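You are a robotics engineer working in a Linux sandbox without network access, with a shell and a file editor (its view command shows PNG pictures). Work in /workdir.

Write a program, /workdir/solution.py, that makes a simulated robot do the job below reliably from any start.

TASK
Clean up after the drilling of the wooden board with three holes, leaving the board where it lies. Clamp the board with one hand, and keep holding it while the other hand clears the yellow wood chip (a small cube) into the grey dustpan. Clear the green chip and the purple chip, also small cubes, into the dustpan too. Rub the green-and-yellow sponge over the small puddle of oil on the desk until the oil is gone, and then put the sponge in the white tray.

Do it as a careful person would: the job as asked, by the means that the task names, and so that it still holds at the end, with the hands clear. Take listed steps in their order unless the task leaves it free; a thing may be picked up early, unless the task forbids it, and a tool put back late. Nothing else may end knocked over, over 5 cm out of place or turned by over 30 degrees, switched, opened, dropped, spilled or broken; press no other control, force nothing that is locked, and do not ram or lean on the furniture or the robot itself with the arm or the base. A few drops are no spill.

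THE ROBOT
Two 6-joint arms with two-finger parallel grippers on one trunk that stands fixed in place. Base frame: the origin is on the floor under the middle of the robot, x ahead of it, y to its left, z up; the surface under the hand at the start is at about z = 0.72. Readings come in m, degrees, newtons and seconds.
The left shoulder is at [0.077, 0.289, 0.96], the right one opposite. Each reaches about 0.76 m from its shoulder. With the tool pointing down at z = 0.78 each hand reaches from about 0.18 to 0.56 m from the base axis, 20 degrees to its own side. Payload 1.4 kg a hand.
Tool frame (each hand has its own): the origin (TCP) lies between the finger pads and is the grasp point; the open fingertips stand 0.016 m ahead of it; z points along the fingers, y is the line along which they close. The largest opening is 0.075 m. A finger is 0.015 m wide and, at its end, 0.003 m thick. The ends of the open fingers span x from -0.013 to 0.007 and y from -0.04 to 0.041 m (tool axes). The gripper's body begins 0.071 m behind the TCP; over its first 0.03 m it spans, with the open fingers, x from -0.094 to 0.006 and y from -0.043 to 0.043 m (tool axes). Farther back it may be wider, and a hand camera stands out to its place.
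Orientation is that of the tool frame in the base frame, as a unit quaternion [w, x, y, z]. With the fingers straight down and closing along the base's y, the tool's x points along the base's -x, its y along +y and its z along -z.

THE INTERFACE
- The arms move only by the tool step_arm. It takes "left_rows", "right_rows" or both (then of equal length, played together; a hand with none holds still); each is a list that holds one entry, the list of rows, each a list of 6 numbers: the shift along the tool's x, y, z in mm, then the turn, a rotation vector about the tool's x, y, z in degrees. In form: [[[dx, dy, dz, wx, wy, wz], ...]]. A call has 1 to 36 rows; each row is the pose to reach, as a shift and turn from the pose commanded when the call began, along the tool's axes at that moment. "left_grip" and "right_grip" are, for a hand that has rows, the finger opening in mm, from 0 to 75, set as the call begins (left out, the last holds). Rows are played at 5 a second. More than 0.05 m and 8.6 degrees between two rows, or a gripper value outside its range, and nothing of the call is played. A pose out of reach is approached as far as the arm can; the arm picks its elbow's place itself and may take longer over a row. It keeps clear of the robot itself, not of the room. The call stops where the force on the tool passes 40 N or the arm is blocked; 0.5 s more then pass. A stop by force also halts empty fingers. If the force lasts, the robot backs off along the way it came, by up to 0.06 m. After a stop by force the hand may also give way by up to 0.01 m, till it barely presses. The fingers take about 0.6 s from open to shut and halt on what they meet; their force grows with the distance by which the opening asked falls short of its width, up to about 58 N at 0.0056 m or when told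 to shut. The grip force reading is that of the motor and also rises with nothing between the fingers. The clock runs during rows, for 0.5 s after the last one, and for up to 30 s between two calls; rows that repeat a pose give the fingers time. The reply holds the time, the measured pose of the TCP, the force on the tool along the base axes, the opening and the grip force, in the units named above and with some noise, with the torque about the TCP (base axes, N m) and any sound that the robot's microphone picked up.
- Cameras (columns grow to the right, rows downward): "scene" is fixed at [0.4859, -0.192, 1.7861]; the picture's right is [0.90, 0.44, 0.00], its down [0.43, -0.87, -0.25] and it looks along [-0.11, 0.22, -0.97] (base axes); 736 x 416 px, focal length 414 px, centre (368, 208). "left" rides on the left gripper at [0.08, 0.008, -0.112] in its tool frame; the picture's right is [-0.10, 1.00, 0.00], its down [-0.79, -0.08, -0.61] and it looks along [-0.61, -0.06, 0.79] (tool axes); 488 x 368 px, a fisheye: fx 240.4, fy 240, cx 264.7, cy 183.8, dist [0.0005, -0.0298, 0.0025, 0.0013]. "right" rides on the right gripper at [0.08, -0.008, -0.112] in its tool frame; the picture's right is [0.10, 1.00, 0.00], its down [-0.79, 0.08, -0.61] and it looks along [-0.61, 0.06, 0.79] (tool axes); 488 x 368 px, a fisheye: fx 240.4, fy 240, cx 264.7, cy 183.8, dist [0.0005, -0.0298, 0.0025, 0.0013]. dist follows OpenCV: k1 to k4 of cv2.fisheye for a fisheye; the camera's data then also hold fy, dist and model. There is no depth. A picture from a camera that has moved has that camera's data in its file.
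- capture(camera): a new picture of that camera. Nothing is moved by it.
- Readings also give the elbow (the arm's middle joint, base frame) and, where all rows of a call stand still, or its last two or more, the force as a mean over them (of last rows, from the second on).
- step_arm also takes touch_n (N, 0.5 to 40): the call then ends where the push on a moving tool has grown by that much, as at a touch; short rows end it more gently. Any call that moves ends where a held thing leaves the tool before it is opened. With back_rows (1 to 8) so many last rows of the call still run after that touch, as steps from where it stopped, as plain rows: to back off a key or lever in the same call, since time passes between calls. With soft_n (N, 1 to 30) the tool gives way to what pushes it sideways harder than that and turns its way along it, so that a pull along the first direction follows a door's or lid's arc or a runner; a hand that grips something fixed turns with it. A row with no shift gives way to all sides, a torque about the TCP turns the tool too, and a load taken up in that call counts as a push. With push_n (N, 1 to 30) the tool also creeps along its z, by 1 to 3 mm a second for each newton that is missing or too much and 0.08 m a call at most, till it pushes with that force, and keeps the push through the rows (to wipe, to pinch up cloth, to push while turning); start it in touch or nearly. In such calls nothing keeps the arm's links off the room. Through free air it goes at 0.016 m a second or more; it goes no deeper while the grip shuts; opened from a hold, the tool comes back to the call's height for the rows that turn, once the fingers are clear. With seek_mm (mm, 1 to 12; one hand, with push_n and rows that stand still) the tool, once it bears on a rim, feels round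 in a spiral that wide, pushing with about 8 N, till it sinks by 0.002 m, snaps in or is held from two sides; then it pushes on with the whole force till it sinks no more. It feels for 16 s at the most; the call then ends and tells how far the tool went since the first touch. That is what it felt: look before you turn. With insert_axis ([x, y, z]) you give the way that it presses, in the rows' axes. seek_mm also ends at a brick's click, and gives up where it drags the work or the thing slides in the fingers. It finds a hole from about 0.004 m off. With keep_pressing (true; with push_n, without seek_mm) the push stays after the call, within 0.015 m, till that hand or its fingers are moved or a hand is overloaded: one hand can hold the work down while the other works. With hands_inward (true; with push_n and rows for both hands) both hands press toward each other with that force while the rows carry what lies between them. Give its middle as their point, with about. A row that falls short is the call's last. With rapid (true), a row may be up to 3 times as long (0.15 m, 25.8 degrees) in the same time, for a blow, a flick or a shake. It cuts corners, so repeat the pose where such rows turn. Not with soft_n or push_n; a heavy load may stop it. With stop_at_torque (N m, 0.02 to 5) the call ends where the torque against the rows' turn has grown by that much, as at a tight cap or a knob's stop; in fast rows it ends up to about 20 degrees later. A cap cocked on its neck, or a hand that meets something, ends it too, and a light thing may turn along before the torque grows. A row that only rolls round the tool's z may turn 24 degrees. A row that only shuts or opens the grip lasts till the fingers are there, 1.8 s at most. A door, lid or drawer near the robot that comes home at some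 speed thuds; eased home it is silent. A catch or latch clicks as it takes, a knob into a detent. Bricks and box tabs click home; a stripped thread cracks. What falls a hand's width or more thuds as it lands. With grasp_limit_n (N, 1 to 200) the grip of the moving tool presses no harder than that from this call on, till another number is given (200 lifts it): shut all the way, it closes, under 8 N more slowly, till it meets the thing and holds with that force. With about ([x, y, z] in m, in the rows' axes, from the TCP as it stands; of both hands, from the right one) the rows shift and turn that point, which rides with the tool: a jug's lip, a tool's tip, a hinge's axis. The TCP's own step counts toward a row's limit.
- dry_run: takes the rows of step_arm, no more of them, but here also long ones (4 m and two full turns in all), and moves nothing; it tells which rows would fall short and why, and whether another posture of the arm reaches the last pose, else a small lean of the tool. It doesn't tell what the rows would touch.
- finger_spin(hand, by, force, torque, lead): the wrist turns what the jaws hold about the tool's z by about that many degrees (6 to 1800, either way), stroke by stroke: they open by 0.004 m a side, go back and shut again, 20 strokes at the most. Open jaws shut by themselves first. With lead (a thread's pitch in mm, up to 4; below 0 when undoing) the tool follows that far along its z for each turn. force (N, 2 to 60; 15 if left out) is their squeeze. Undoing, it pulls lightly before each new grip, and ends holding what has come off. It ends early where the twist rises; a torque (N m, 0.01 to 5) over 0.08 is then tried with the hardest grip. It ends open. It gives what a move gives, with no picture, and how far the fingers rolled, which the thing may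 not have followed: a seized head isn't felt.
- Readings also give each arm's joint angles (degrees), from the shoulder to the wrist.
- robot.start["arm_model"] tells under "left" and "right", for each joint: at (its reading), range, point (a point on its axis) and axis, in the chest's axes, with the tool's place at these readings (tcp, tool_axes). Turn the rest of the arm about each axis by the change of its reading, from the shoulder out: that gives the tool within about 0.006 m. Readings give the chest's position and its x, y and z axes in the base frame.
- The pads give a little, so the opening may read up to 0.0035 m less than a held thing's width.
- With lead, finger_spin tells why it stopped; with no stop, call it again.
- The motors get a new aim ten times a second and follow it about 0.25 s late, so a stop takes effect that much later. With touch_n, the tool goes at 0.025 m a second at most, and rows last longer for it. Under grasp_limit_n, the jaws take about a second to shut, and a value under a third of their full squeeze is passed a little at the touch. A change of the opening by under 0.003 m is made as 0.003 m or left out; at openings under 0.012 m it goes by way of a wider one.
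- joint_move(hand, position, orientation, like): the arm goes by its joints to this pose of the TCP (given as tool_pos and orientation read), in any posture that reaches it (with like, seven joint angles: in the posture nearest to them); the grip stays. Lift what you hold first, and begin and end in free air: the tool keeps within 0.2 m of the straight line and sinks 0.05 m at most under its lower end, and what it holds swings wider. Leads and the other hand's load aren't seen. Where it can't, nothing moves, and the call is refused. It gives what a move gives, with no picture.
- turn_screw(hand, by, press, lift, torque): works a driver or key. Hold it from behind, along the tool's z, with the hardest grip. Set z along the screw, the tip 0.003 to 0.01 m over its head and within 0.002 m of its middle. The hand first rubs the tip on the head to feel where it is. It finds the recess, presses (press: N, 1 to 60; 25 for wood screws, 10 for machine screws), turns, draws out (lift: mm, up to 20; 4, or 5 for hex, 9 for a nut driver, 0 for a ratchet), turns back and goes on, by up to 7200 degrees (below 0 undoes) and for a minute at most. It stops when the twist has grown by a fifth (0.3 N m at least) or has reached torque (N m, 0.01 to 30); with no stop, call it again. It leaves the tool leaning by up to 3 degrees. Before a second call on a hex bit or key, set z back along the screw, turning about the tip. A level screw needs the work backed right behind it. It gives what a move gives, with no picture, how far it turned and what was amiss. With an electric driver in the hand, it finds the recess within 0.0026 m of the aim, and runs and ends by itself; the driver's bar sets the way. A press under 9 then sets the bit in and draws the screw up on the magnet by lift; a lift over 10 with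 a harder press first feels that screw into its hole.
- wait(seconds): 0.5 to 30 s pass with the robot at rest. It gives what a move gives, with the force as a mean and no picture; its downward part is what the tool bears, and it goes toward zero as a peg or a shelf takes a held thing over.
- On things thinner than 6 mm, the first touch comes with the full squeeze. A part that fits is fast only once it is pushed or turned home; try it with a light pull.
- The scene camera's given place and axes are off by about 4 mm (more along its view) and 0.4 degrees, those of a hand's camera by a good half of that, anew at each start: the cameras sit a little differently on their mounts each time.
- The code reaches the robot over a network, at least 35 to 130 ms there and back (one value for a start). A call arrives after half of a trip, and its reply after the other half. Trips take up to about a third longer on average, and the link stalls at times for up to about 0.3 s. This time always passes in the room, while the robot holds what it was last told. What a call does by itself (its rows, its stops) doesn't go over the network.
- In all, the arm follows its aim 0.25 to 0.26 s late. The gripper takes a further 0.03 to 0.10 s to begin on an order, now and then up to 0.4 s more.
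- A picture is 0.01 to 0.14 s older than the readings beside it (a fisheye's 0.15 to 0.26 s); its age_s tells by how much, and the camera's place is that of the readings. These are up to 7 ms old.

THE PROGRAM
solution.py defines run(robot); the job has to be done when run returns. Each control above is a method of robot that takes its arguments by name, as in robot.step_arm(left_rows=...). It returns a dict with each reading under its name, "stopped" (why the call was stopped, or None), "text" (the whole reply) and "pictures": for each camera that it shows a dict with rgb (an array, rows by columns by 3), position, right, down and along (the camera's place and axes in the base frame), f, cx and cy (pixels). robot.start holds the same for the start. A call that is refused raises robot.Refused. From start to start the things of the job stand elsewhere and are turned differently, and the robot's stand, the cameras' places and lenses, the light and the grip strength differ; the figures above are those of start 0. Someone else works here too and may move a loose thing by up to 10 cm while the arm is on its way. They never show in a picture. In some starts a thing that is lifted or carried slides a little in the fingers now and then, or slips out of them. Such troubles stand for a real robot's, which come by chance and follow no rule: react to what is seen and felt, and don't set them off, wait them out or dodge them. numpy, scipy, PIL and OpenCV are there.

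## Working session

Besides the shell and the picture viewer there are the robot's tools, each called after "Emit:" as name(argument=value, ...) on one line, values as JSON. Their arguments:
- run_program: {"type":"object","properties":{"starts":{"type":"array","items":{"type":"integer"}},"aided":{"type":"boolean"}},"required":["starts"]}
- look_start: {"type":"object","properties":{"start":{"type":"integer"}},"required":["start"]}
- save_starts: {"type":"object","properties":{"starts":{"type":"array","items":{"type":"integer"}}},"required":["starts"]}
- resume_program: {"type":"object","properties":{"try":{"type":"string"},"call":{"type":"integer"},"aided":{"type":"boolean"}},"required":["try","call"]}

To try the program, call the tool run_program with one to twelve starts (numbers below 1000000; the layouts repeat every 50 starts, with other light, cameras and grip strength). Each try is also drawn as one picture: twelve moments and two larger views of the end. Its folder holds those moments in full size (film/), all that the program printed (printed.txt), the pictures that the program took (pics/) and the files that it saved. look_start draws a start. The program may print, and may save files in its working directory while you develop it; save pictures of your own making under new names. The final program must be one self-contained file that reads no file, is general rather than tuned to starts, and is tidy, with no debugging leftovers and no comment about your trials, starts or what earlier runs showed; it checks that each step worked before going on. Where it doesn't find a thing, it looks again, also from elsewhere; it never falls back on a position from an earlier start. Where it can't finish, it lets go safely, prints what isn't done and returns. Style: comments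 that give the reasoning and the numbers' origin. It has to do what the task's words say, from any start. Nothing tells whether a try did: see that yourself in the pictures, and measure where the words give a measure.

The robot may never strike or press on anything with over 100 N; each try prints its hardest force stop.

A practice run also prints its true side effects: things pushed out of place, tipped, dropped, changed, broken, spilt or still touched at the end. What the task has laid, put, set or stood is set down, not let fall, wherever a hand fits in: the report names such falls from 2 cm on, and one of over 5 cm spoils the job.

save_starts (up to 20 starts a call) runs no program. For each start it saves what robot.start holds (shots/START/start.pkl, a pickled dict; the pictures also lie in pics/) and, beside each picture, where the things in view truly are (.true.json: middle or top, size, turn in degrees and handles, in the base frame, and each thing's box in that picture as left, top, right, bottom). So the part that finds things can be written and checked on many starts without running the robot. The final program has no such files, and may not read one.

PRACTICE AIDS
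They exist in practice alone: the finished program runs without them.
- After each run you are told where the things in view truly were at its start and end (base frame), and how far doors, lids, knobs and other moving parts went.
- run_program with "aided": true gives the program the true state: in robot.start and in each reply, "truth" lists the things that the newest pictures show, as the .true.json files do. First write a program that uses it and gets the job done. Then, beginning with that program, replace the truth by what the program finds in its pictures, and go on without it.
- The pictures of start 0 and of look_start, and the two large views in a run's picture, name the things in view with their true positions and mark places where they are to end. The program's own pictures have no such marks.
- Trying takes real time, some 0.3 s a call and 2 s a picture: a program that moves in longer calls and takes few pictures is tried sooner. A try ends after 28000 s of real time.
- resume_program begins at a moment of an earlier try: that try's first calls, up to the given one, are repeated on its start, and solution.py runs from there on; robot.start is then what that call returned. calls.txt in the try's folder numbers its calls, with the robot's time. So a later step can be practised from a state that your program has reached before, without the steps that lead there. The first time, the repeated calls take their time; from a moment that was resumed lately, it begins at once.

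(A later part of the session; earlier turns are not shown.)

```bash
cd /workdir && cat src/a_base.py src/b_arm.py
```

```text
import collections
import itertools

import cv2
import numpy as np
from scipy.spatial.transform import Rotation

# ---------------------------------------------------------------- geometry

DESK = 0.72                                   # height of the desk top
SIDE = {"left": 1.0, "right": -1.0}
OTHER = {"left": "right", "right": "left"}
UP = np.array([0.0, 0.0, 1.0])


def turn(axis, angle):
    """Rotation matrices about axis 0, 1 or 2; the angle may be an array."""
    angle = np.asarray(angle, float)
    i, j = (axis + 1) % 3, (axis + 2) % 3
    R = np.zeros(angle.shape + (3, 3))
    R[..., axis, axis] = 1
    R[..., i, i] = R[..., j, j] = np.cos(angle)
    R[..., j, i] = np.sin(angle)
    R[..., i, j] = -np.sin(angle)
    return R


def pose(p, R):
    p = np.asarray(p, float)
    T = np.zeros(np.broadcast_shapes(p.shape[:-1], R.shape[:-2]) + (4, 4))
    T[..., :3, :3], T[..., :3, 3], T[..., 3, 3] = R, p, 1
    return T


def inv(T):
    return pose(-T[:3, :3].T @ T[:3, 3], T[:3, :3].T)


def apply(T, points):
    return np.asarray(points, float) @ T[:3, :3].T + T[:3, 3]


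def shifted(T, by):
    return pose(T[..., :3, 3] + by, T[..., :3, :3])


def rotvec(R):
    return Rotation.from_matrix(R).as_rotvec()


def apart(A, B):
    """Distance (m) and angle (degrees) between two poses."""
    return np.linalg.norm(A[:3, 3] - B[:3, 3]), np.degrees(np.linalg.norm(rotvec(A[:3, :3].T @ B[:3, :3])))


def line(A, B, step=0.01, turn_step=3.0):
    """Poses on the straight way from A to B, without A."""
    distance, angle = apart(A, B)
    n = max(1, int(np.ceil(max(distance / step, angle / turn_step))))
    s = np.arange(1, n + 1)[:, None] / n
    R = A[:3, :3] @ Rotation.from_rotvec(s * rotvec(A[:3, :3].T @ B[:3, :3])).as_matrix()
    return list(pose(A[:3, 3] + s * (B[:3, 3] - A[:3, 3]), R))


def tool_rot(heading, lean=0.0, cant=0.0):
    """Tool orientation (degrees). All zero: fingers down, camera on the robot's side. lean tips
    the fingers towards the heading, which lowers the camera; cant tips the line of closing."""
    heading, lean, cant = np.radians(heading), np.radians(lean), np.radians(cant)
    return turn(2, heading) @ turn(0, cant) @ turn(1, -lean) @ np.diag([-1.0, 1.0, -1.0])


def placed(place):
    """A thing's place is (x, y, height of its foot, yaw in radians)."""
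    return pose(place[:3], turn(2, place[3]))


def grid(*axes):
    """All combinations of the given values, one array for each axis."""
    return np.array(list(itertools.product(*axes)), float).T


# ---------------------------------------------------------------- the arm
# Link lengths (m) and joint ranges as robot.start["arm_model"] gives them. The six angles are:
# swivel, shoulder, elbow, wrist pitch, wrist yaw, roll.

UPPER, FORE, WRIST = 0.264, np.array([0.245, 0, 0.06]), 0.074
HAND = np.array([0.1663, 0, -0.044])          # from the wrist to the TCP
FLANGE = np.array([[0.0, 0, 1], [0, 1, 0], [-1, 0, 0]])
# Some degrees inside the stops. The elbow keeps 11 degrees from straight: nearer, the hand can't be steered.
LIMIT = np.radians([[-140, -85, 25, -85, -80, -114], [140, 115, 170, 85, 80, 114]])


def foot(hand):
    return np.array([0.06, 0.3 * SIDE[hand], 0.96])


def frames(hand, q):
    """Poses of upper arm, forearm, wrist link and tool."""
    q = np.moveaxis(np.asarray(q, float), -1, 0)
    R1 = turn(2, q[0])
    R2 = R1 @ turn(1, q[1])
    R3 = R2 @ turn(1, q[2] - np.pi / 2)
    R4 = R3 @ turn(1, q[3])
    R6 = R4 @ turn(2, q[4]) @ turn(0, q[5])
    shoulder = foot(hand) + R1 @ [0.02, 0, 0]
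    elbow = shoulder + R2 @ [0, 0, UPPER]
    wrist = elbow + R3 @ FORE
    return pose(shoulder, R2), pose(elbow, R3), pose(wrist, R4), pose(wrist + R4 @ [WRIST, 0, 0] + R6 @ HAND, R6 @ FLANGE)


def joints(hand, T):
    """The angles for a tool pose. Out of reach, the elbow comes out 5 degrees from straight, beyond its limit."""
    R6 = T[..., :3, :3] @ FLANGE.T
    w = T[..., :3, 3] - R6 @ HAND - foot(hand)
    swivel = np.arctan2(w[..., 1], w[..., 0])
    M = turn(2, -swivel) @ R6
    pitch = np.arctan2(-M[..., 2, 0], M[..., 0, 0])
    r = np.hypot(w[..., 0], w[..., 1]) - 0.02 - WRIST * np.cos(pitch)
    z = w[..., 2] + WRIST * np.sin(pitch)
    fore = np.linalg.norm(FORE)
    bend = np.arccos(np.clip((r * r + z * z - UPPER ** 2 - fore ** 2) / (2 * UPPER * fore), -1, 0.996))
    shoulder = np.arctan2(r, z) - np.arctan2(fore * np.sin(bend), UPPER + fore * np.cos(bend))
    elbow = bend + np.arctan2(FORE[2], FORE[0])
    return np.stack([swivel, shoulder, elbow, pitch - (shoulder + elbow - np.pi / 2),
                     np.arcsin(np.clip(M[..., 1, 0], -1, 1)), np.arctan2(-M[..., 1, 2], M[..., 1, 1])], -1)


def slack(q):
    """Degrees from the nearest end of a joint's range; below 0 the pose is out of reach."""
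    return np.degrees(np.minimum(q - LIMIT[0], LIMIT[1] - q).min(-1))


def spare(q):
    """How much farther the arm could reach, in m."""
    return (UPPER + np.linalg.norm(FORE)) * (1 - np.cos((q[..., 2] - np.arctan2(FORE[2], FORE[0])) / 2))


def friction(hand, T):
    """By how much each joint stops short of its command, as measured with small steps to and fro.
    The shoulder's share grows with the reach."""
    return np.radians([0.2, 0.2 + 1.07 * np.linalg.norm(T[:2, 3] - foot(hand)[:2]), 0.25, 0.2, 0.25, 0.3])


def push_lead(hand, q, force):
    """By how much each joint has to be commanded ahead for the TCP to push straight down with this force.
    The stiffnesses (N m per radian) come from the force readings against a known lead."""
    height = frames(hand, q + 1e-4 * np.eye(7, 6))[3][:, 2, 3]
    return force * (height[6] - height[:6]) / 1e-4 / np.array([80, 80, 80, 10, 10, 10])


# The arm's bulk as balls (x, y, z, radius) in the frames above, after the gripper's given
# measures and the arm's outline in the pictures. The first three of a finger are its tip.
FINGER = np.array([[-0.003, 0.002, 0.009, 0.007], [0, 0.003, -0.003, 0.007], [-0.015, 0.003, -0.003, 0.007]]
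                  + [[x, 0.006, -0.018, 0.009] for x in (-0.002, -0.019, -0.035)]
                  + [[x, 0.009, -0.036, 0.012] for x in (-0.005, -0.028, -0.051)]
                  + [[x, 0.012, -0.056, 0.014] for x in (-0.006, -0.032, -0.058, -0.083)])
BODY = ([[x, y, -0.074, 0.017] for x in (-0.009, -0.044, -0.079) for y in (-0.032, 0, 0.032)]
        + [[-0.044, 0, z, 0.033] for z in (-0.1, -0.125, -0.15, -0.175)] + [[-0.085, 0, -0.098, 0.018]]
        + [[x, 0, -0.116, 0.009] for x in (0, 0.02, 0.04, 0.06)])                # the camera's stalk
LINKS = (np.array([[0, 0, z, 0.045] for z in (0, 0.06, 0.12, 0.18)]),
         np.array([[0, 0, 0, 0.055], [0.01, 0, 0.05, 0.05]] + [[x, 0, 0.04, 0.05] for x in (0.06, 0.11, 0.16, 0.205)]),
         np.array([[0, 0, 0, 0.048], [0.04, 0, 0.02, 0.036], [0.074, 0, 0.058, 0.044]]))


def carried(T, balls):
    """Balls given in the frames T, in the base frame."""
    P = balls[:, :3] @ np.swapaxes(T[..., :3, :3], -1, -2) + T[..., None, :3, 3]
    return np.concatenate([P, np.broadcast_to(balls[:, 3:], P.shape[:-1] + (1,))], -1)


def hand_balls(hand, opening):
    finger = FINGER + [0, opening / 2, 0, 0]
    return np.vstack([finger, finger * [1, -1, 1, 1], BODY, [0.087, 0.008 * SIDE[hand], -0.121, 0.017]])


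def arm_balls(hand, q, tool_balls):
    parts = [carried(T, balls) for T, balls in zip(frames(hand, q), LINKS + (tool_balls,))]
    return np.concatenate(parts[::-1], -2)


def gaps(A, B):
    """The free room between each of the n arms A and each of the m arms B, as an n by m array."""
    A, b = A.astype(np.float32), B.astype(np.float32).reshape(-1, 4)
    squares = (b[:, :3] ** 2).sum(1)
    out = np.empty((len(A), len(B)))
    for i, a in enumerate(A):
        d = np.sqrt(np.maximum((a[:, :3] ** 2).sum(1)[:, None] + squares - 2 * a[:, :3] @ b[:, :3].T, 0))
        out[i] = ((d - a[:, 3:]).min(0) - b[:, 3]).reshape(len(B), -1).min(1)
    return out
```

```bash
cd /workdir && cat src/d_plan.py
```

```text
# ---------------------------------------------------------------- keeping clear

# Each thing as upright boxes: middle x and y, size in x and y, height.
BOXES = {name: [(0, 0, CHIP, CHIP, CHIP)] for name in CHIPS}
BOXES["board"], BOXES["sponge"] = [(0, 0, *BOARD)], [(0, 0, *SPONGE)]
BOXES["tray"] = [box for s in (1, -1) for box in ((0.079 * s, 0, 0.011, 0.119, 0.032), (0, 0.056 * s, 0.169, 0.007, 0.032))]
BOXES["pan"] = [(-0.081, 0, 0.008, 0.245, 0.055), (-0.145, 0, 0.13, 0.035, 0.064)] + [
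    (x, y, length, 0.006, top) for y in (-0.121, 0.121)
    for x, length, top in ((-0.04, 0.085, 0.052), (0.033, 0.066, 0.043), (0.099, 0.066, 0.022))]
# In the base frame (x, y, yaw, half sizes, top): the desk; the robot's plate, with the 15 mm that the robot
# keeps off it; its pole, the arms' feet, and a fence on either side, short of the room's wall.
FIXED = [(0, 0, 0, 9, 9, DESK), (0, 0, 0, 0.165, 0.45, 0.9), (0, 0, 0, 0.06, 0.08, 2.0)] + [
    box for s in (1, -1) for box in ((0.06, 0.3 * s, 0, 0.04, 0.04, 1.0), (0, 1.68 * s, 0, 9, 1, 9))]
GUARD = 0.012        # the robot itself halts an arm this near to the other one
MARGIN = 0.025       # a hand is up to 20 mm from where it is read
# The room to keep over the desk's things on the way, and how steeply it is gained from a tighter end.
# A leaning hand's camera hangs low and may be tilted 12 mm lower still, so the wider one comes first.
WIDE, NARROW = (0.042, 0.6), (MARGIN, 0.1)


def boxes_of(things, leave_out=None):
    return [(*apply(placed(place), [x, y, 0])[:2], place[3], sx / 2, sy / 2, place[2] + height)
            for name, place in things.items() if name != leave_out for x, y, sx, sy, height in BOXES[name]]


def distances(balls, boxes):
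    """How far each ball is from the nearest box."""
    x, y, z = (balls[..., i, None].astype(np.float32) for i in range(3))
    bx, by, yaw, half_x, half_y, top = np.array(boxes, np.float32).T
    x, y, c, s = x - bx, y - by, np.cos(yaw), np.sin(yaw)
    out = (np.abs(c * x + s * y) - half_x, np.abs(c * y - s * x) - half_y, z - top)
    return np.sqrt(sum(np.maximum(d, 0) ** 2 for d in out).min(-1)) - balls[..., 3]


def between(hand, a, b, step=0.025, turn_step=6.0):
    """Joint angles on the straight way from a to b, without a, at about such steps of the tool."""
    T = frames(hand, np.linspace(a, b, 9))[3]
    length = np.linalg.norm(np.diff(T[:, :3, 3], axis=0), axis=1).max() * 8
    angle = np.degrees(np.linalg.norm(rotvec(np.swapaxes(T[:-1, :3, :3], 1, 2) @ T[1:, :3, :3]), axis=1)).max() * 8
    return np.linspace(a, b, int(max(length / step, angle / turn_step)) + 2)[1:]


def route(hand, start, goal, tool_balls, boxes, other, berth=NARROW):
    """Joint angles that lead from start to goal clear of the boxes and the other arm, or None."""
    rng = np.random.default_rng()
    margin, slope = np.transpose([berth, NARROW])

    def room(q):
        """To the desk with its things, and to the robot."""
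        balls = arm_balls(hand, q, tool_balls)
        desk, robot = (distances(balls[:, :-len(LINKS[0])], part).min(1) for part in (boxes[:1] + boxes[len(FIXED):], FIXED[1:]))
        return np.c_[desk, np.minimum(robot, gaps(other[None], balls)[0] - GUARD)]

    ends = np.array([start, goal])
    end_poses, end_room, end_slack = frames(hand, ends)[3], room(ends), min(0, slack(ends).min())

    def clear(a, b):
        q = between(hand, a, b, 0.015, 5.0)
        away = np.linalg.norm(frames(hand, q)[3][:, None, :3, 3] - end_poses[:, :3, 3], axis=-1)
        wanted = np.minimum(margin, (end_room - 0.003 + slope * away[..., None]).min(1))
        return slack(b) >= end_slack and np.all(room(q) > wanted)

    def shortened(path):
        for _ in range(40 if len(path) > 2 else 0):
            i, j = np.sort(rng.choice(len(path) - 1, 2, replace=False))
            a, b = (path[k] + rng.random() * (path[k + 1] - path[k]) for k in (i, j))
            if clear(a, b):
                path = path[:i + 1] + [a, b] + path[j + 1:]
        return pruned(path)

    def pruned(path):
        if len(path) == 1:
            return path
        reached = next((j for j in range(len(path) - 1, 1, -1) if clear(path[0], path[j])), 1)
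        return path[:1] + pruned(path[reached:])

    # As low as will do, since what slips from the fingers then has less far to fall.
    for lift in (0, 0.02, 0.04, 0.07, 0.11, 0.16):
        path = [start, *joints(hand, shifted(end_poses, lift * UP)), goal]
        if all(clear(a, b) for a, b in zip(path, path[1:])):
            return pruned(path)

    # Otherwise two random trees grow towards each other (RRT-Connect), ever wider round the straight way.
    trees = [([start], [0]), ([goal], [0])]
    weights = np.array([3, 3, 2, 1.5, 1.2, 0.7])                 # about how far each joint moves the hand

    def grow(tree, target, steps):
        nodes, parents = tree
        i = int(np.linalg.norm((np.array(nodes) - target) * weights, axis=1).argmin())
        for _ in range(steps):
            far = np.linalg.norm((target - nodes[i]) * weights)
            q = nodes[i] + (target - nodes[i]) * min(1, 0.4 / max(far, 1e-9))
            if not clear(nodes[i], q):
                return False
            nodes.append(q)
            parents.append(i)
            i = len(nodes) - 1
            if far <= 0.4:
                return True
        return False

    def branch(tree):
        nodes, parents = tree
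        chain = [len(nodes) - 1]
        while chain[-1]:
            chain.append(parents[chain[-1]])
        return [nodes[i] for i in chain]

    for k in range(1200):
        near, far = trees[k % 2], trees[1 - k % 2]
        size = len(near[0])
        target = start + rng.random() * (goal - start) + rng.normal(size=6) * min(0.25 + k / 300, 1.0)
        grow(near, np.clip(target, *LIMIT), 2)
        if len(near[0]) > size and grow(far, near[0][-1], 30):
            return shortened(branch(trees[0])[::-1] + branch(trees[1])[1:])
    return None


# ---------------------------------------------------------------- choosing how to take and put
# Every way of doing a thing gets a cost that stands for its risk: 0 is easy, 1 is worth a detour.

# way leads from T up to the hover; the fingers come with the one opening and close to shut.
Stance = collections.namedtuple("Stance", "cost T way opening balls shut", defaults=[None] * 4 + [0.0])
ACROSS, BY_CORNER = 0.044, 0.026              # the openings at which the sponge is held with about 6 N
HOVER = 0.05
EYE = np.array([0.08, 0, -0.112])             # the camera's place in the tool's frame


def short_of(value, wanted):
    return np.maximum(1 - value / wanted, 0) ** 2


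def strain(q):
    """The cost of leaving the joints less than 12 degrees, or the arm less than 30 mm, for corrections."""
    return 2 * short_of(slack(q), 12) + 3 * short_of(spare(q), 0.03)


def stances(hand, T, cost, opening, boxes, ways, load=None, tip_boxes=None, most=500):
    """The tool poses T that the hand can take and back away from by one of the ways, cheapest first."""
    T, cost = np.concatenate([T] * len(ways)), np.concatenate([cost + 0.1 * i for i in range(len(ways))])
    way = np.concatenate([np.broadcast_to(way, (len(T) // len(ways), 3)) for way in ways])
    q = joints(hand, np.stack([T, shifted(T, way)], 1))
    cost = cost + strain(q).max(1)
    order = np.flatnonzero(slack(q).min(1) > 0)
    order = order[np.argsort(cost[order])]
    tool_balls = hand_balls(hand, opening)
    fingers = 2 * len(FINGER)
    found = []
    for chunk in np.array_split(order, len(order) // 200 + 1):
        if len(chunk) == 0 or len(found) >= most and sorted(s.cost for s in found)[most - 1] < cost[chunk[0]]:
            break
        balls = arm_balls(hand, q[chunk], tool_balls)
        room = distances(balls[:, 0, :-len(LINKS[0])], boxes)
        if tip_boxes is not None:
            room[:, :fingers] = distances(balls[:, 0, :fingers], tip_boxes)
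        # A hand steered by its camera is right to 5 mm at the fingertips and to 4 degrees.
        wanted = 0.005 + 0.07 * np.linalg.norm(balls[:, 0, :room.shape[1], :3] - T[chunk, None, :3, 3], axis=-1)
        sure = (room / wanted).min(1)
        high = distances(balls[:, 1, :-len(LINKS[0])], boxes).min(1)
        total = cost[chunk] + 3 * short_of(high, MARGIN)
        if load is None:
            eye = carried(shifted(T[chunk], way[chunk] / 2), np.r_[EYE, 0][None])
            sight = eye + (carried(T[chunk], np.array([[0, 0, 0.01, 0]])) - eye) * np.linspace(0.2, 0.8, 7)[:, None]
            total += 4 * short_of(distances(sight, (tip_boxes or boxes)[1:]).min(1), 0.018)      # something may hide the thing
        else:
            sure = np.minimum(sure, distances(carried(T[chunk], load), boxes[1:]).min(1) / 0.012)
        total += 5 * short_of(sure, 1.3)
        found += [Stance(total[k], T[i], way[i], opening, balls[k].reshape(-1, 4))
                  for k, i in enumerate(chunk) if sure[k] > 0.15 and high[k] > 0.008]
    return sorted(found, key=lambda s: s.cost)[:most]


def crowding(gap):
    """The cost of two arms this near to each other; each is steered some mm off its plan."""
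    return np.where(gap > GUARD + 0.005, 6 * short_of(gap - GUARD, 0.05), np.inf)


def slide(hand, name, place, stance, boxes):
    """The move by which to draw a thing nearer along the desk, the sponge also more lengthwise; None for lack of room."""
    towards = (foot(hand) - place[:3]) * [1, 1, 0]
    angle, length, twist = grid(np.radians([0, -20, 20, -40, 40]), (0.06, 0.04, 0.025), np.radians([0, -20, 20, -35, 35] if name == "sponge" else [0]))
    shifts = turn(2, angle) @ towards * length[:, None] / np.linalg.norm(towards) + 0.003 * UP
    moves = np.array([pose(place[:3] + share * shifts, turn(2, share * twist)) for share in (0.25, 0.5, 0.75, 1)]) @ pose(-place[:3], np.eye(3))
    balls = np.vstack([carried(stance.T, hand_balls(hand, stance.opening)), load_balls(name, placed(place))])
    room = distances(carried(moves, balls), boxes[1:]).min((0, 2))
    crosswise = np.abs(np.sin(place[3] + twist - np.arctan2(towards[1], towards[0])))
    q = joints(hand, moves[-1] @ stance.T)
    cost = short_of(room, 0.03) - 10 * length * np.cos(angle) + 2 * crosswise + strain(q) * np.abs(twist)
    cost[(room < 0.005) | (slack(q) < 0)] = np.inf
    return moves[-1, cost.argmin()] if cost.min() < np.inf else None


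def sponge_grasps(hand, place, boxes):
    """Across its width, with the tips 11 mm over the desk for the wiping. Lying crosswise far off, it can only be
    pinched at a corner and drawn nearer: lifted like that, or dragged by its top, it would roll over."""
    face, lean, x, y = grid((0, 180), range(0, 51, 5), (0, -0.012, 0.012, -0.024, 0.024), (0, -0.004, 0.004))    # off its middle for room
    R = tool_rot(np.degrees(place[3]) + face, lean)
    T = pose(apply(placed(place), np.c_[x, y, 0 * x + 0.019]) - R @ [-0.003, 0, 0.01], R)
    cost = ((lean - 20) / 40) ** 2 + np.abs(x) / 0.008 + np.abs(y) / 0.002
    across = [s._replace(shut=ACROSS) for s in stances(hand, T, cost, 0.075, boxes, [HOVER * UP])]
    if across and across[0].cost < 2 or place[2] != DESK:
        return across
    x, y, lean = grid((1, -1), (1, -1), range(20, 51, 5))
    R = tool_rot(np.degrees(place[3] + np.arctan2(-y, -x)), lean)
    T = pose(apply(placed(place), np.c_[0.028 * x, 0.013 * y, 0 * x + 0.007]) - R @ [0.006, 0, 0.016], R)    # 24 mm in
    by_corner = [s._replace(shut=BY_CORNER) for s in stances(hand, T, 6 + ((lean - 35) / 30) ** 2, 0.075, boxes, [HOVER * UP])]
    return across + [s for s in by_corner if slide(hand, "sponge", place, s, boxes) is not None]


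def grasps(hand, name, place, boxes, most=500):
    """Ways to take a chip or the sponge."""
    if name == "sponge":
        return sponge_grasps(hand, place, boxes)
    # Best square on, with the tips 9 mm past the middle; askew, canted or short where nothing else goes.
    # At 15 degrees askew the chip turns square, at 45 it is held by two edges; in between it may spring out.
    faces, skews = range(0, 360, 90), (-15, -8, 0, 8, 15)
    options = [grid(faces, skews, range(-30, 66, 5), (-10, 0, 10), (0, 0.005, 0.01, 0.015)),
               grid(faces, [45], range(-30, 66, 5), (-10, 0, 10), (0, 0.005))]
    if place[2] == DESK:                      # enough to slide it; a wide cant lifts the camera, so the hand can lie flatter
        options.append(grid(faces, skews, range(45, 66, 5), range(-30, 31, 10), [0.02]))
    face, skew, lean, cant, short = np.hstack(options)
    R = tool_rot(np.degrees(place[3]) + face + skew, lean, cant)
    height = CHIP / 2 + np.maximum(np.abs(cant) - 10, 0) / 5000                # the lower finger has to clear the desk
    T = pose(place[:3] + height[:, None] * UP - R @ [-0.003, 0, 0.007] - R[:, :, 2] * short[:, None], R)
    cost = np.minimum((skew / 15) ** 2, 3) + (cant / 10) ** 2 + (short / 0.008) ** 2 + ((lean - 20) / 50) ** 2
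    return stances(hand, T, cost, 0.06, boxes, [HOVER * UP, -HOVER * 1.2 * R[:, :, 2]], most=most)


def slight(name, place, stance):
    """Whether the stance gets only a corner of the sponge, or the near half of a chip on the desk."""
    if name == "sponge":
        return stance.shut == BY_CORNER
    return place[2] == DESK and apply(inv(stance.T), place[:3] + CHIP / 2 * UP)[2] > 0.016


def pinches():
    """Where the board can be pinched without being turned by it: the middle, the direction of closing
    (in the board's frame), the width there and a cost. A finger is 24 mm wide at the board's top,
    so it bears 12.6 mm from the middle of the round hole."""
    found = [((x, y), (1, 0), 0.015, 0.0) for x in (-0.0245, 0.0245) for y in (0.045, 0.054, 0.063)]   # the long hole's sides
    found += [((0, 0.093), (0, 1), 0.014, 0.5), ((0, 0.0103), (0, 1), 0.0234, 1.5)]                    # its ends
    found += [((x, ROUND_HOLE), (1, 0), 0.0194, 1.0) for x in (-0.0223, 0.0223)]                      # the round hole's sides
    found += [((0, y), (1, 0), BOARD[0], 0.5) for y in (-0.085, -0.06, -0.03, 0, 0.03, 0.06, 0.085)]   # right across
    return found


def low_view(R):
    """The cost of a camera so low that it sees the board's holes edge-on."""
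    return 4 * short_of(R[:, 2] @ EYE + HOVER / 2, 0.08)


def clamps(hand, place, boxes, other_boxes):
    """Ways to pinch the board, with the fingertips 11 mm below its top."""
    found = []
    for middle, way, width, cost in pinches():
        face, lean = grid((-90, 90), np.arange(0, 56, 5))
        R = tool_rot(np.degrees(place[3] + np.arctan2(way[1], way[0])) + face, lean)
        tip = np.array([[0.006, 0, 0.016], [-0.008, 0, 0.016], [0.006, 0, 0.004], [-0.02, 0, 0.004]]) @ np.swapaxes(R, 1, 2)
        T = pose(apply(placed(place), [*middle, BOARD[2] - 0.011]) - np.c_[tip.mean(1)[:, :2], tip[..., 2].min(1)], R)
        opening = min(width + 0.021, 0.075)   # this puts the inner finger near the middle of its hole
        for stance in stances(hand, T, cost + ((lean - 25) / 50) ** 2 + low_view(R), opening, boxes, [HOVER * UP], tip_boxes=other_boxes):
            found.append(stance._replace(balls=arm_balls(hand, joints(hand, stance.T), hand_balls(hand, width)), shut=width))
    return sorted(found, key=lambda s: s.cost)


def presses(hand, place, boxes, other_boxes):
    """Ways to clamp the board to the desk with shut fingers, at points that have 8 mm or more
    of wood all round. The fingertips halt 5 mm over them."""
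    points = np.array([(s * x, y, BOARD[2] + 0.005) for s in (1, -1) for x, y in ((0.0235, -0.0915), (0.0235, 0.0915), (0.019, 0.01))])
    index, heading, lean, roll = grid(range(len(points)), range(0, 360, 20), (20, 35, 50, 65), range(-90, 91, 45))
    R = tool_rot(heading, lean) @ turn(2, np.radians(roll))
    tips = grid((0.006, -0.008), (-0.003, 0.003), [0.016]).T @ np.swapaxes(R, 1, 2)
    T = pose(apply(placed(place), points[index.astype(int)]) - tips[np.arange(len(R)), tips[..., 2].argmin(1)], R)
    cost = ((lean - 20) / 50) ** 2 + (roll / 120) ** 2 + low_view(R)
    found = stances(hand, T, cost, 0.0, boxes, [HOVER * UP], tip_boxes=other_boxes)
    return [stance._replace(balls=stance.balls[:len(stance.balls) // 2]) for stance in found]     # without the hover's


def hold_of(name, place, T):
    """A thing's pose in the tool's frame once the fingers, closing at T, have squared it to themselves."""
    hold = inv(T) @ placed(place)
    if name == "sponge":
        return shifted(hold, [0, -hold[1, 3], 0])
    up, middle = hold[:3, 2] * [1, 0, 1], apply(hold, [0, 0, CHIP / 2]) * [1, 0, 1]
    R = turn(1, np.arctan2(up[0], up[2]))
    return pose(middle - R[:, 2] * CHIP / 2, R)


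def load_balls(name, hold):
    """A held thing as balls in the tool's frame."""
    if name == "sponge":
        balls = [[x, y, 0.016, 0.019] for x in (-0.03, 0, 0.03) for y in (-0.015, 0.015)]
    else:
        balls = [[0, 0, CHIP / 2, 0.022]]
    return carried(hold, np.array(balls))


def placings(hand, name, hold, spots, boxes):
    """Ways to set the held thing down. A spot is x, y, height, yaw, cost. The thing may be tipped
    about the line of closing: it then touches with an edge and settles by a few mm."""
    sponge = name == "sponge"
    index, tip = grid(range(len(spots)), (0, -8, 8, -15, 15) if sponge else (0, -10, 10, -20, 20, -30, 30))
    spots = spots[index.astype(int)]
    R = turn(2, spots[:, 3]) @ hold[:3, :3].T @ turn(1, np.radians(tip))
    body = apply(hold, corners(*SPONGE[:2], 0, SPONGE[2]) if sponge else HULL[name]) @ np.swapaxes(R, 1, 2)
    T = pose(spots[:, :3] - np.c_[body.mean(1)[:, :2], body[..., 2].min(1)], R)
    steep = np.maximum(np.degrees(np.arccos(-R[:, 2, 2].clip(-1, 1))) - 30, 0)     # then the camera is too low to see well
    cost = spots[:, 4] + (tip / (12 if sponge else 25)) ** 2 + (steep / 20) ** 2
    # From 70 mm up the load clears the pan's walls.
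    return stances(hand, T, cost, 0.075 if sponge else 0.05, boxes, [0.07 * UP], load_balls(name, hold), most=300)


YAWS = np.radians(range(0, 360, 15))


def pan_spots(place):
    """Well inside the pan, 35 mm or more from where its flat floor ends."""
    x, y, yaw = grid(np.linspace(-0.035, 0.035, 5), np.linspace(-0.066, 0.066, 7), YAWS)
    return np.c_[apply(placed(place), np.c_[x, y, 0 * x + PAN_FLOOR]), yaw, 0.4 * (x / 0.035) ** 2 + 0.2 * (y / 0.066) ** 2]


def tray_spots(place):
    x, yaw = grid((0, -0.01, 0.01), np.radians([0, 180, -8, 8, 172, 188]))
    return np.c_[apply(placed(place), np.c_[x, 0 * x, 0 * x + TRAY_FLOOR]), place[3] + yaw, np.abs(x) * 20 + np.abs(np.sin(yaw)) * 3]


def desk_spots(name, scene, things, puddle):
    """Places with bare, dry desk all round them: x, y and a cost for too little of it."""
    xy = grid(np.arange(0.3, 0.62, 0.03), np.arange(-0.3, 0.31, 0.03)).T
    free = cv2.distanceTransform((scene.bare(things) & scene.wood()).astype(np.uint8), cv2.DIST_L2, 3)
    room = sample(free, scene.project(np.c_[xy, np.full(len(xy), DESK)])) * (scene.T[2, 3] - DESK) / scene.f[0]
    if puddle is not None:
        room = np.minimum(room, np.linalg.norm(xy - puddle, axis=1) - 0.03)
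    room -= np.linalg.norm(HULL[name][:, :2], axis=1).max()
    return np.c_[xy, 4 * short_of(room, 0.035)][room > 0]


def strokes(yaw, balls, boxes, aside=(0, 0)):
    """The shifts that rub a sponge over the desk: four rounds that close in from 26 by 37 mm off their
    middle. They are cut short where the balls would come within 10 mm of something."""
    angle = np.arange(1, 49) * np.pi / 6
    rise = np.minimum(angle / 2, 1)[:, None]
    size = np.minimum(1, 1.5 - angle / 24)
    wanted = rise * (np.c_[0.026 * size * np.sin(angle), 0.037 * size * np.cos(angle), 0 * angle] @ turn(2, yaw).T + [*aside, 0])
    shares = np.linspace(1, 0, 11)
    moved = balls + np.pad(shares[:, None, None] * wanted, ((0, 0), (0, 0), (0, 1)))[:, :, None]
    fits = distances(moved, boxes[1:]).min(-1) > 0.01
    fits[-1] = True
    return wanted * shares[fits.argmax(0), None]


def wipe_spots(middle, boxes):
    """The sponge on the oil, turned any way; cheaper where the strokes have more room."""
    spots = []
    for yaw in YAWS:
        balls = load_balls("sponge", placed([*middle, DESK, yaw]))
        there, anywhere = (np.linalg.norm(strokes(yaw, balls, b), axis=1).sum() for b in (boxes, FIXED))
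        spots.append([*middle, DESK, yaw, 10 * (1 - there / anywhere)])
    return np.array(spots)


def alike(options, T):
    """Which of the stances lie within 15 mm and 12 degrees of T."""
    poses = np.array([option.T for option in options])
    cosine = ((poses[:, :3, :3] * T[:3, :3]).sum((1, 2)) - 1) / 2
    return (np.linalg.norm(poses[:, :3, 3] - T[:3, 3], axis=1) < 0.015) & (cosine > np.cos(np.radians(12)))


def bulk(options):
    return np.array([option.balls for option in options])


def hover_of(stance):
    return shifted(stance.T, stance.way)
```

```bash
cd /workdir && cat src/e_act.py && sed -n 1,280p src/f_job.py
```

```text
# ---------------------------------------------------------------- moving an arm

class Setback(Exception):
    """A step didn't work out; the text tells how."""


class Arm:
    def __init__(self, robot, hand):
        self.robot, self.hand = robot, hand
        self.read(robot.start)
        self.lead = np.zeros(6)               # by how much the joints' commands are ahead of their readings
        self.mount = inv(self.at) @ camera_pose(robot.start["pictures"][hand])
        self.desk = View(robot.start["pictures"][hand], mount=self.mount, opening=self.opening).desk      # its colour to this camera
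        self.load, self.hold = None, None     # the thing in the fingers, and its pose in the tool's frame
        self.clamp, self.seat = None, None    # the stance in which it holds the board, and the reading there
        self.spread = self.opening            # the opening with which it came to the last thing
        self.sighting = None                  # of its last look: the thing's place, and the hand's shift and swing
        self.hover = None                     # where to back away to, while the hand is down at a thing
        self.trail = []                       # the poses by which it has come here

    def read(self, reply):
        w, x, y, z = reply[self.hand + "_orientation"]
        self.at = pose(reply[self.hand + "_tool_pos"], Rotation.from_quat([x, y, z, w]).as_matrix())
        self.opening, self.squeeze = reply[self.hand + "_opening"], reply[self.hand + "_finger_force"]

    def holds(self):
        """Whether the fingers still have what they took. The sponge pushes back with about 6 N;
        a chip is 30 to 42 mm across, and the board 14 mm at its thinnest."""
        if self.load == "sponge":
            return self.squeeze > 2
        if self.clamp and not self.clamp.shut:                   # pressing, they would sink if the board got away
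            return apart(self.at, self.seat)[0] < 0.006
        return (0.02 < self.opening < 0.046 if self.load else self.opening > 0.008) and self.squeeze > 3

    def tool_balls(self, opening=0.0):
        balls = hand_balls(self.hand, max(opening, self.opening))
        return np.vstack([balls, load_balls(self.load, self.hold)]) if self.load else balls

    def balls(self):
        return arm_balls(self.hand, joints(self.hand, self.at), self.tool_balls())

    def step(self, rows, opening=None, **options):
        """One call of step_arm. Tells why the robot stopped, if it did."""
        if opening is not None:
            options[self.hand + "_grip"] = opening * 1000
        reply = self.robot.step_arm(**{self.hand + "_rows": [np.round(rows, 3).tolist()]}, **options)
        self.read(reply)
        if reply["stopped"]:
            self.lead = np.zeros(6)
        return reply["stopped"]

    def run_through(self, aims, opening=None):
        """Commands these poses, the first of which is the present command."""
        steps = inv(aims[0]) @ aims[1:]
        return self.step(np.c_[steps[:, :3, 3] * 1000, np.degrees(rotvec(steps[:, :3, :3]))], opening)

    def play(self, poses, opening, gain):
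        """Takes the reading through the poses. Each joint is commanded ahead by its friction; that lead
        changes sides within 0.2 degrees of turning back, and the gain is the share of that change which is made."""
        q = joints(self.hand, np.array([self.at, *poses]))
        ahead = self.lead
        aims = [frames(self.hand, q[0] + ahead)[3]]
        for T, before, now in zip(poses, q, q[1:]):
            lag = friction(self.hand, T)
            self.lead = np.clip(self.lead + lag * np.degrees(now - before) / 0.1, -lag, lag)
            aims += line(aims[-1], frames(self.hand, now + ahead + gain * (self.lead - ahead))[3], 0.048, 8.4)    # a row's limits
        aims = np.array(aims + aims[-1:])     # the last one twice, to be at rest for a picture
        for i in range(0, len(aims) - 1, 24):                    # 24 rows turn by less than half a turn
            stopped = self.run_through(aims[i:i + 25], opening)
            if stopped or apart(aims[i:i + 25][-1], self.at)[0] > 0.04:
                return stopped or "it fell short"
        return None

    def follow(self, poses, opening=None, gain=1.0):
        for _ in range(5):
            stopped = self.play(poses, opening, gain)
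            if self.load and not self.holds():
                raise Setback(f"the {self.hand} hand has lost the {self.load}")
            if not stopped:
                return
            if "left the tool" not in stopped:                   # the soft sponge sets that stop off while it is held
                break
            nearest = np.argmin([apart(T, self.at)[0] for T in poses])
            poses = poses[min(nearest + 1, len(poses) - 1):]
        raise Setback(f"the {self.hand} arm was stopped: {stopped}")

    def settle(self, T, within=0.002):
        """Goes straight to T, and takes up what is left if that is more than wanted. The gain falls,
        since too little lead is made good by the next step, whereas too much swings to and fro."""
        for leeway, gain in zip(np.maximum(within, (0.002, 0.003, 0.004, 0.005)), (1, 0.85, 0.7, 0.7)):
            distance, angle = apart(self.at, T)
            if distance > leeway or angle > 500 * leeway:
                self.follow(line(self.at, T, 0.012), gain=gain)

    def lower(self, T, doubt):
        """Sets the load down at T, whose height may be off by doubt: from there it sinks by up to 3 mm
        a row till the load bears. Unlike a stop at a touch, this isn't fooled by friction."""
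        self.settle(shifted(T, doubt * UP), 0.004)
        self.step(np.zeros((round(2 * doubt / 0.003) + 4, 6)), push_n=2, insert_axis=(-self.at[2, :3]).tolist())

    def bear_down(self, force):
        """Presses straight down until the next move. A command that just lies deeper won't do for that:
        the wrist is eight times as soft as the arm, and the hand would skid sideways."""
        q = joints(self.hand, self.at)
        aims = q + self.lead + np.linspace(0, 1, 8)[[*range(8), 7, 7], None] * push_lead(self.hand, q, force)
        if not self.run_through(frames(self.hand, aims)[3]):
            self.lead = aims[-1] - joints(self.hand, self.at)

    def grip(self, opening, force=200):
        self.step(np.zeros((1, 6)), opening, grasp_limit_n=force)

    def back_away(self):
        if self.hover is not None:
            hover, self.hover = self.hover, None
            self.settle(hover, 0.012)

    def view(self):
        picture = self.robot.capture(camera=self.hand)["pictures"][self.hand]
        load = carried(self.at, load_balls(self.load, self.hold)) if self.load else ()
        return View(picture, load, mount=self.mount, opening=self.opening, desk=self.desk)


# ---------------------------------------------------------------- the job

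THINGS = ("board", "pan", "tray", "sponge") + CHIPS              # what others can lie on comes first
PARK = {hand: pose([0.27, 0.47 * s, 0.98], tool_rot(20 * s)) for hand, s in SIDE.items()}    # out of the scene camera's way
LOOKOUTS = ((0.3, 0.1), (0.3, 0.3), (0.44, 0.3), (0.44, 0.1))    # for the left hand; from each it sees 0.3 m round
MIDDLE = np.array([0.45, 0.0])                # of the part of the desk that is worked on
TRIES = 8                                     # for each step
EASY = 4.0                                    # at a lower cost than this, the other hand isn't considered


class Job:
    def __init__(self, robot):
        self.robot = robot
        self.arms = [Arm(robot, hand) for hand in SIDE]
        self.things = {}                      # the places of the things that lie about, as last seen
        self.scene = View(robot.start["pictures"]["scene"], self.balls())
        self.clutter = np.zeros((0, 6))       # boxes round what else lies on the desk
        self.bias, self.drift = np.zeros(3), np.zeros(3)         # the scene camera's error: as made up for, and still to be
        self.puddle, self.flecks = None, []   # the oil's middle, and from there the points of it that a rub has left
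        self.rubs, self.wiped = 0, False
        self.tried = []                       # poses that the hands have set out for
        self.set_down = []                    # names of the things put on the desk meanwhile
        self.setbacks = 0                     # in the step at hand

    def other(self, arm):
        return self.arms[1 - self.arms.index(arm)]

    def balls(self):
        return np.vstack([arm.balls() for arm in self.arms])

    def carrier(self, name):
        return next((arm for arm in self.arms if arm.load == name), None)

    def boxes(self, leave_out=None):
        clutter = [box for box in self.clutter if self.puddle is None or np.linalg.norm(box[:2] - self.puddle) > 0.05]    # not its glare
        return FIXED + clutter + boxes_of(self.things, leave_out)

    def lies_in(self, name, vessel):
        if name not in self.things or vessel not in self.things:
            return False
        at = inv(placed(self.things[vessel])) @ placed(self.things[name])
        if vessel == "pan":                   # its middle over the flat floor
            return np.all(np.abs(at[:2, 3]) < (0.068, 0.1))
        return np.all(np.abs(apply(at, HULL[name])[:, :2]) < (0.082, 0.057))      # all of it within the rim

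    # ------------------------------------------------------------ getting about

    def travel(self, arm, T, opening=None):
        """Goes to T; out of a tight place, first some way back as it came."""
        for back, berth in itertools.product((0, 5, 15), (WIDE, NARROW)):
            poses = [arm.at] + arm.trail[::-1][:back]
            path = route(arm.hand, joints(arm.hand, poses[-1]), joints(arm.hand, T), arm.tool_balls(opening or 0),
                         self.boxes(), self.other(arm).balls(), berth)
            if path:
                q = np.vstack([between(arm.hand, a, b) for a, b in zip(path, path[1:])])
                poses = poses[1:] + list(frames(arm.hand, q)[3])
                arm.trail = []
                arm.follow(poses, opening)
                arm.trail = poses
                return
        raise Setback(f"the {arm.hand} arm finds no free way")

    def park(self, arm):
        if not arm.load and not arm.clamp and apart(arm.at, PARK[arm.hand])[0] > 0.02:
            arm.back_away()
            self.travel(arm, PARK[arm.hand])

    def beside(self, arm, stance):
        """Where the hand's camera sees what the held sponge hides from the hover: 0.1 m to one side,
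        over the desk, and a little back, since the camera looks ahead."""
        across = stance.T[:3, 1]
        T = shifted(hover_of(stance), np.array([s * 0.1 * across + back * np.cross(UP, across) for back in (0.03, 0) for s in (1, -1)]))
        cost = 20 * np.linalg.norm(T[:, :2, 3] - MIDDLE, axis=1) + [0, 0, 1, 1]
        options = stances(arm.hand, T, cost, arm.opening, self.boxes(), [0 * UP], load_balls(arm.load, arm.hold))
        return options[0].T if options else hover_of(stance)

    # ------------------------------------------------------------ looking

    def realign(self):
        """Shifts all that is known to where a hand has last seen things: the scene camera is off
        by up to 20 mm, and near the end of an arm's reach that decides."""
        shift, self.drift = self.drift, np.zeros(3)
        self.bias = self.bias + shift
        self.things = {name: place + [*shift, 0] for name, place in self.things.items()}
        self.tried = [shifted(T, shift) for T in self.tried]
        self.clutter[:, :2] += shift[:2]
        self.scene.T = shifted(self.scene.T, shift)
        if self.puddle is not None:
            self.puddle = self.puddle + shift[:2]

    def survey(self):
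        """Parks the free hands and looks from above. Gives the names of the things seen."""
        for arm in self.arms:
            self.park(arm)
        self.realign()
        self.scene = View(self.robot.capture(camera="scene")["pictures"]["scene"], self.balls(), self.bias, desk=self.scene.desk)
        held = [arm.load or arm.clamp and "board" for arm in self.arms]
        hidden = [name for name, place in self.things.items() if sample(self.scene.open, self.scene.project([place[:3]]))[0] < 1]
        seen = [name for name in THINGS if name not in held and self.spot(self.scene, name, name in hidden)]
        self.clutter = self.scene.clutter(self.things)
        if self.puddle is None:
            self.spot(self.scene, "oil")
        return seen

    def spot(self, view, name, hidden=False):
        """Notes where the view shows the named thing, if it does. If an arm hides its known place, only a plain sight counts."""
        if name == "oil":
            self.puddle = view.oil(self.things)
            return self.puddle is not None
        found = view.find(name, self.things, least=2.0) if hidden else view.find(name, self.things, self.things.get(name))
        if found:
            self.things[name] = found[0]
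        return bool(found)

    def locate(self, *names):
        """Makes sure that these things' places are known: from above, or else with the hands' cameras."""
        def missing(name):
            return self.puddle is None if name == "oil" else name not in self.things and not self.carrier(name)

        if any(map(missing, names)):
            self.survey()
        for name in filter(missing, names):
            if not any(self.search(arm, name) for arm in self.arms if not arm.clamp):
                raise Setback(f"the {name} is nowhere to be seen")

    def search(self, arm, name):
        found = False
        for x, y in LOOKOUTS:
            try:
                self.travel(arm, pose([x, y * SIDE[arm.hand], 0.88], tool_rot(0)))
            except Setback:
                continue
            found = self.spot(arm.view(), name)
            if found:
                break
        self.park(arm)
        return found

    def sight(self, arm, name, stance, again=False, needed=True):
        """Looks at a thing with the hand's camera, maybe again from nearby. The stance is planned for the
        thing's known place; gives what the hand has to read in order to lie so to the thing as it truly is."""
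        view = arm.view()
        read = view.tool
        known = expected = self.things[name]
        if again:
            expected = arm.sighting[0]
            view.correct(*arm.sighting[1:])
        found = view.find(name, self.things, expected)
        if found:
            place, true = found[0], found[1] @ inv(arm.mount)
            period = np.radians(SYMMETRY[name])
            place[3] = known[3] + (place[3] - known[3] + period / 2) % period - period / 2
            if again and abs(place[3] - expected[3]) > 0.15:     # from low down, a cube looks alike when turned either way
                place[3] = min(place[3], expected[3], key=lambda yaw: abs(yaw - known[3]))
            off = (place - known)[:3] * [1, 1, 0]
            if np.linalg.norm(place[:3] - known[:3]) > 0.04 or abs(place[3] - known[3]) > 0.3:      # beyond both cameras' errors
                self.things[name] = place
                self.drift = off * 0.01 / max(np.linalg.norm(off), 0.04)     # a little, in case they are that far apart
                raise Setback(f"the {name} has been moved")
        if found and not (again and np.linalg.norm(place[:3] - expected[:3]) > 0.015):              # two good looks agree within 5 mm
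            arm.sighting, self.drift = (place, true[:3, 3] - read[:3, 3], true[:3, :3] @ read[:3, :3].T), 0.8 * off
        elif needed:
            del self.things[name]
            raise Setback(f"the {arm.hand} hand doesn't see the {name}")
        place, shift, swing = arm.sighting
        T = stance.T
        seen = placed(place) @ inv(placed(known)) @ T
        # A few degrees matter less than reach and room: near their ends, the turn is left out.
        turns = Rotation.from_rotvec(np.outer((1, 0.5, 0), rotvec(swing.T @ seen[:3, :3] @ T[:3, :3].T))).as_matrix()
        options = pose(seen[:3, 3] - shift, turns @ T[:3, :3])
        q = joints(arm.hand, np.stack([options, shifted(options, stance.way)], 1))
        room = gaps(self.other(arm).balls()[None], arm_balls(arm.hand, q, arm.tool_balls()).reshape(3, -1, 4))[0]
        cost = [0, 0.3, 1.2] + 6 * short_of(room - GUARD, 0.03) + strain(q).max(1)
        cost[(slack(q).min(1) < 0) | (room < GUARD - 0.003)] = np.inf
        if cost.min() == np.inf:
            raise Setback(f"as the {arm.hand} hand sees the {name}, it can't get there this way")
        return options[cost.argmin()]

    # ------------------------------------------------------------ planning

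    def costs(self, options):
        """A stance costs more for each time it has been tried, so that a retry goes about it differently."""
        return np.array([option.cost for option in options]) + sum(0.8 * alike(options, T) for T in self.tried)

    def placing(self, arm, name, hold, spots, other_balls):
        options = placings(arm.hand, name, hold, spots, self.boxes(name)) if len(spots) else []
        if not options:
            return Stance(np.inf)
        cost = self.costs(options) + crowding(gaps(other_balls[None], bulk(options))[0])
        return options[cost.argmin()]._replace(cost=cost.min())

    def pairing(self, picks, partners):
        return self.costs(picks)[:, None] + self.costs(partners) + crowding(gaps(bulk(picks), bulk(partners)))

    def plan(self, arm, name, goals, partners=None):
        """The best way for an arm to take a thing to each of goals(arm), which are sets of spots, while
        the other arm is in one of the partner stances, or where it is now. Gives cost, grasp and partner."""
        if partners is None:
            partners = [Stance(0, self.other(arm).at, balls=self.other(arm).balls())]
        picks = grasps(arm.hand, name, self.things[name], self.boxes(name))
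        best = (np.inf, None, None)
        if not picks or not partners:
            return best
        total = self.pairing(picks, partners)
        goals = goals(arm)
        for _ in range(25):
            i, j = np.unravel_index(total.argmin(), total.shape)
            if total[i, j] >= best[0] - 0.3:
                break
            pick, partner = picks[i], partners[j]
            hold = hold_of(name, self.things[name], pick.T)
            puts = [pick._replace(cost=0)]    # by a corner, the sponge is only drawn nearer
            if pick.shut != BY_CORNER:
                puts = [self.placing(arm, name, hold, spots, partner.balls) for spots in goals]
            cost = total[i, j] + sum(put.cost for put in puts)
            if cost < best[0]:
                park, there, on = joints(arm.hand, np.array([PARK[arm.hand], hover_of(pick), hover_of(puts[0])]))
                empty = hand_balls(arm.hand, pick.opening)
                if (route(arm.hand, park, there, empty, self.boxes(), partner.balls)
                        and route(arm.hand, there, on, np.vstack([empty, load_balls(name, hold)]), self.boxes(name), partner.balls)):
                    best = (cost, pick, partner)
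            total[np.ix_(alike(picks, pick.T), alike(partners, partner.T))] = np.inf
        return best

    def choose(self, name, vessel, goals, partners=((None, 0),)):
        """The arm, grasp and partner stance with which to take a thing; first the arm on its vessel's side.
        partners lists the kinds of partner stances, each with what it costs to resort to them."""
        best = (np.inf, None, None, None)
        for arm, (kind, extra) in itertools.product(self.arms if self.things[vessel][1] > 0 else self.arms[::-1], partners):
            if best[0] > EASY + extra + self.handover(arm, name):
                cost, *plan = self.plan(arm, name, goals, kind and self.clamp_options(self.other(arm), kind))
                best = min(best, (cost + extra, *plan, arm), key=lambda entry: entry[0])
        if best[3] is None:
            raise Setback(f"no hand has a way to take the {name} to the {vessel}")
        return best[3], best[1], best[2]

    def handover(self, arm, name):
        """The cost of the hands' changing over at the board, as they must if the one far from the pan takes
        the yellow chip. One hand should hold it throughout, so this is kept for when all else has failed."""
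        return max(25 - 5 * self.setbacks, 0) if name == "yellow" and SIDE[arm.hand] * self.things["pan"][1] < 0 else 0

    def relay_spots(self, arm, name, taker, extra=0.0):
        """Places where the arm could put a thing on the desk for the taker to have it again. They cost
        what that would; for the yellow chip, with the taker's other hand on the board."""
        boxes, holder = self.boxes(name), self.other(taker)
        partners = [Stance(0, PARK[holder.hand], balls=arm_balls(holder.hand, joints(holder.hand, PARK[holder.hand]), holder.tool_balls()))]
        if name == "yellow":
            partners = clamps(holder.hand, self.things["board"], boxes, self.boxes("board"))[:300:4]
        spots = []
        for x, y, cost in desk_spots(name, self.scene, self.things, self.puddle):
            away = [(x, y) - foot(hand)[:2] for hand in (taker.hand, arm.hand)]
            yaw = np.arctan2(away[0][1], away[0][0])             # square to the taker, the sponge lengthwise
            picks = np.linalg.norm(away, axis=1).max() < 0.68 and grasps(taker.hand, name, np.array([x, y, DESK, yaw]), boxes, 30)
            if picks and partners:
                cost += self.pairing(picks, partners).min() + 2 * np.linalg.norm(away[1]) + extra
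                spots += [[x, y, DESK, yaw + np.radians(a + b), cost + abs(b) / 30]
                          for a in range(0, 360, SYMMETRY[name]) for b in (0, -15, 15, -30, 30)]
        return np.array([spot for spot in spots if spot[4] < np.inf]).reshape(-1, 5)

    def chip_spots(self, arm, name):
        """In the pan or, if only the other hand gets there, on the desk for that hand to take it on."""
        pan = self.things["pan"]
        if SIDE[arm.hand] * pan[1] > 0:
            return pan_spots(pan)
        extra = self.handover(arm, name) + 10 * self.set_down.count(name)
        return np.vstack([pan_spots(pan), self.relay_spots(arm, name, self.other(arm), extra)])

    def sponge_spots(self, arm):
        """What the sponge is still to be taken to."""
        oil = [] if self.wiped or self.puddle is None else [wipe_spots(self.puddle, self.boxes("sponge"))]
        return oil + [tray_spots(self.things["tray"])]

    def clamp_options(self, arm, kind):
        """The stances of a kind in which this arm could hold the board; one that it is in saves letting go."""
        options = kind(arm.hand, self.things["board"], self.boxes(), self.boxes("board"))
        if arm.clamp:
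            return [arm.clamp._replace(cost=0, balls=arm.balls())] + [option._replace(cost=option.cost + 6) for option in options]
        tight = np.minimum(crowding(gaps(self.other(arm).balls()[None], bulk(options))[0]), 5) if options else []
```

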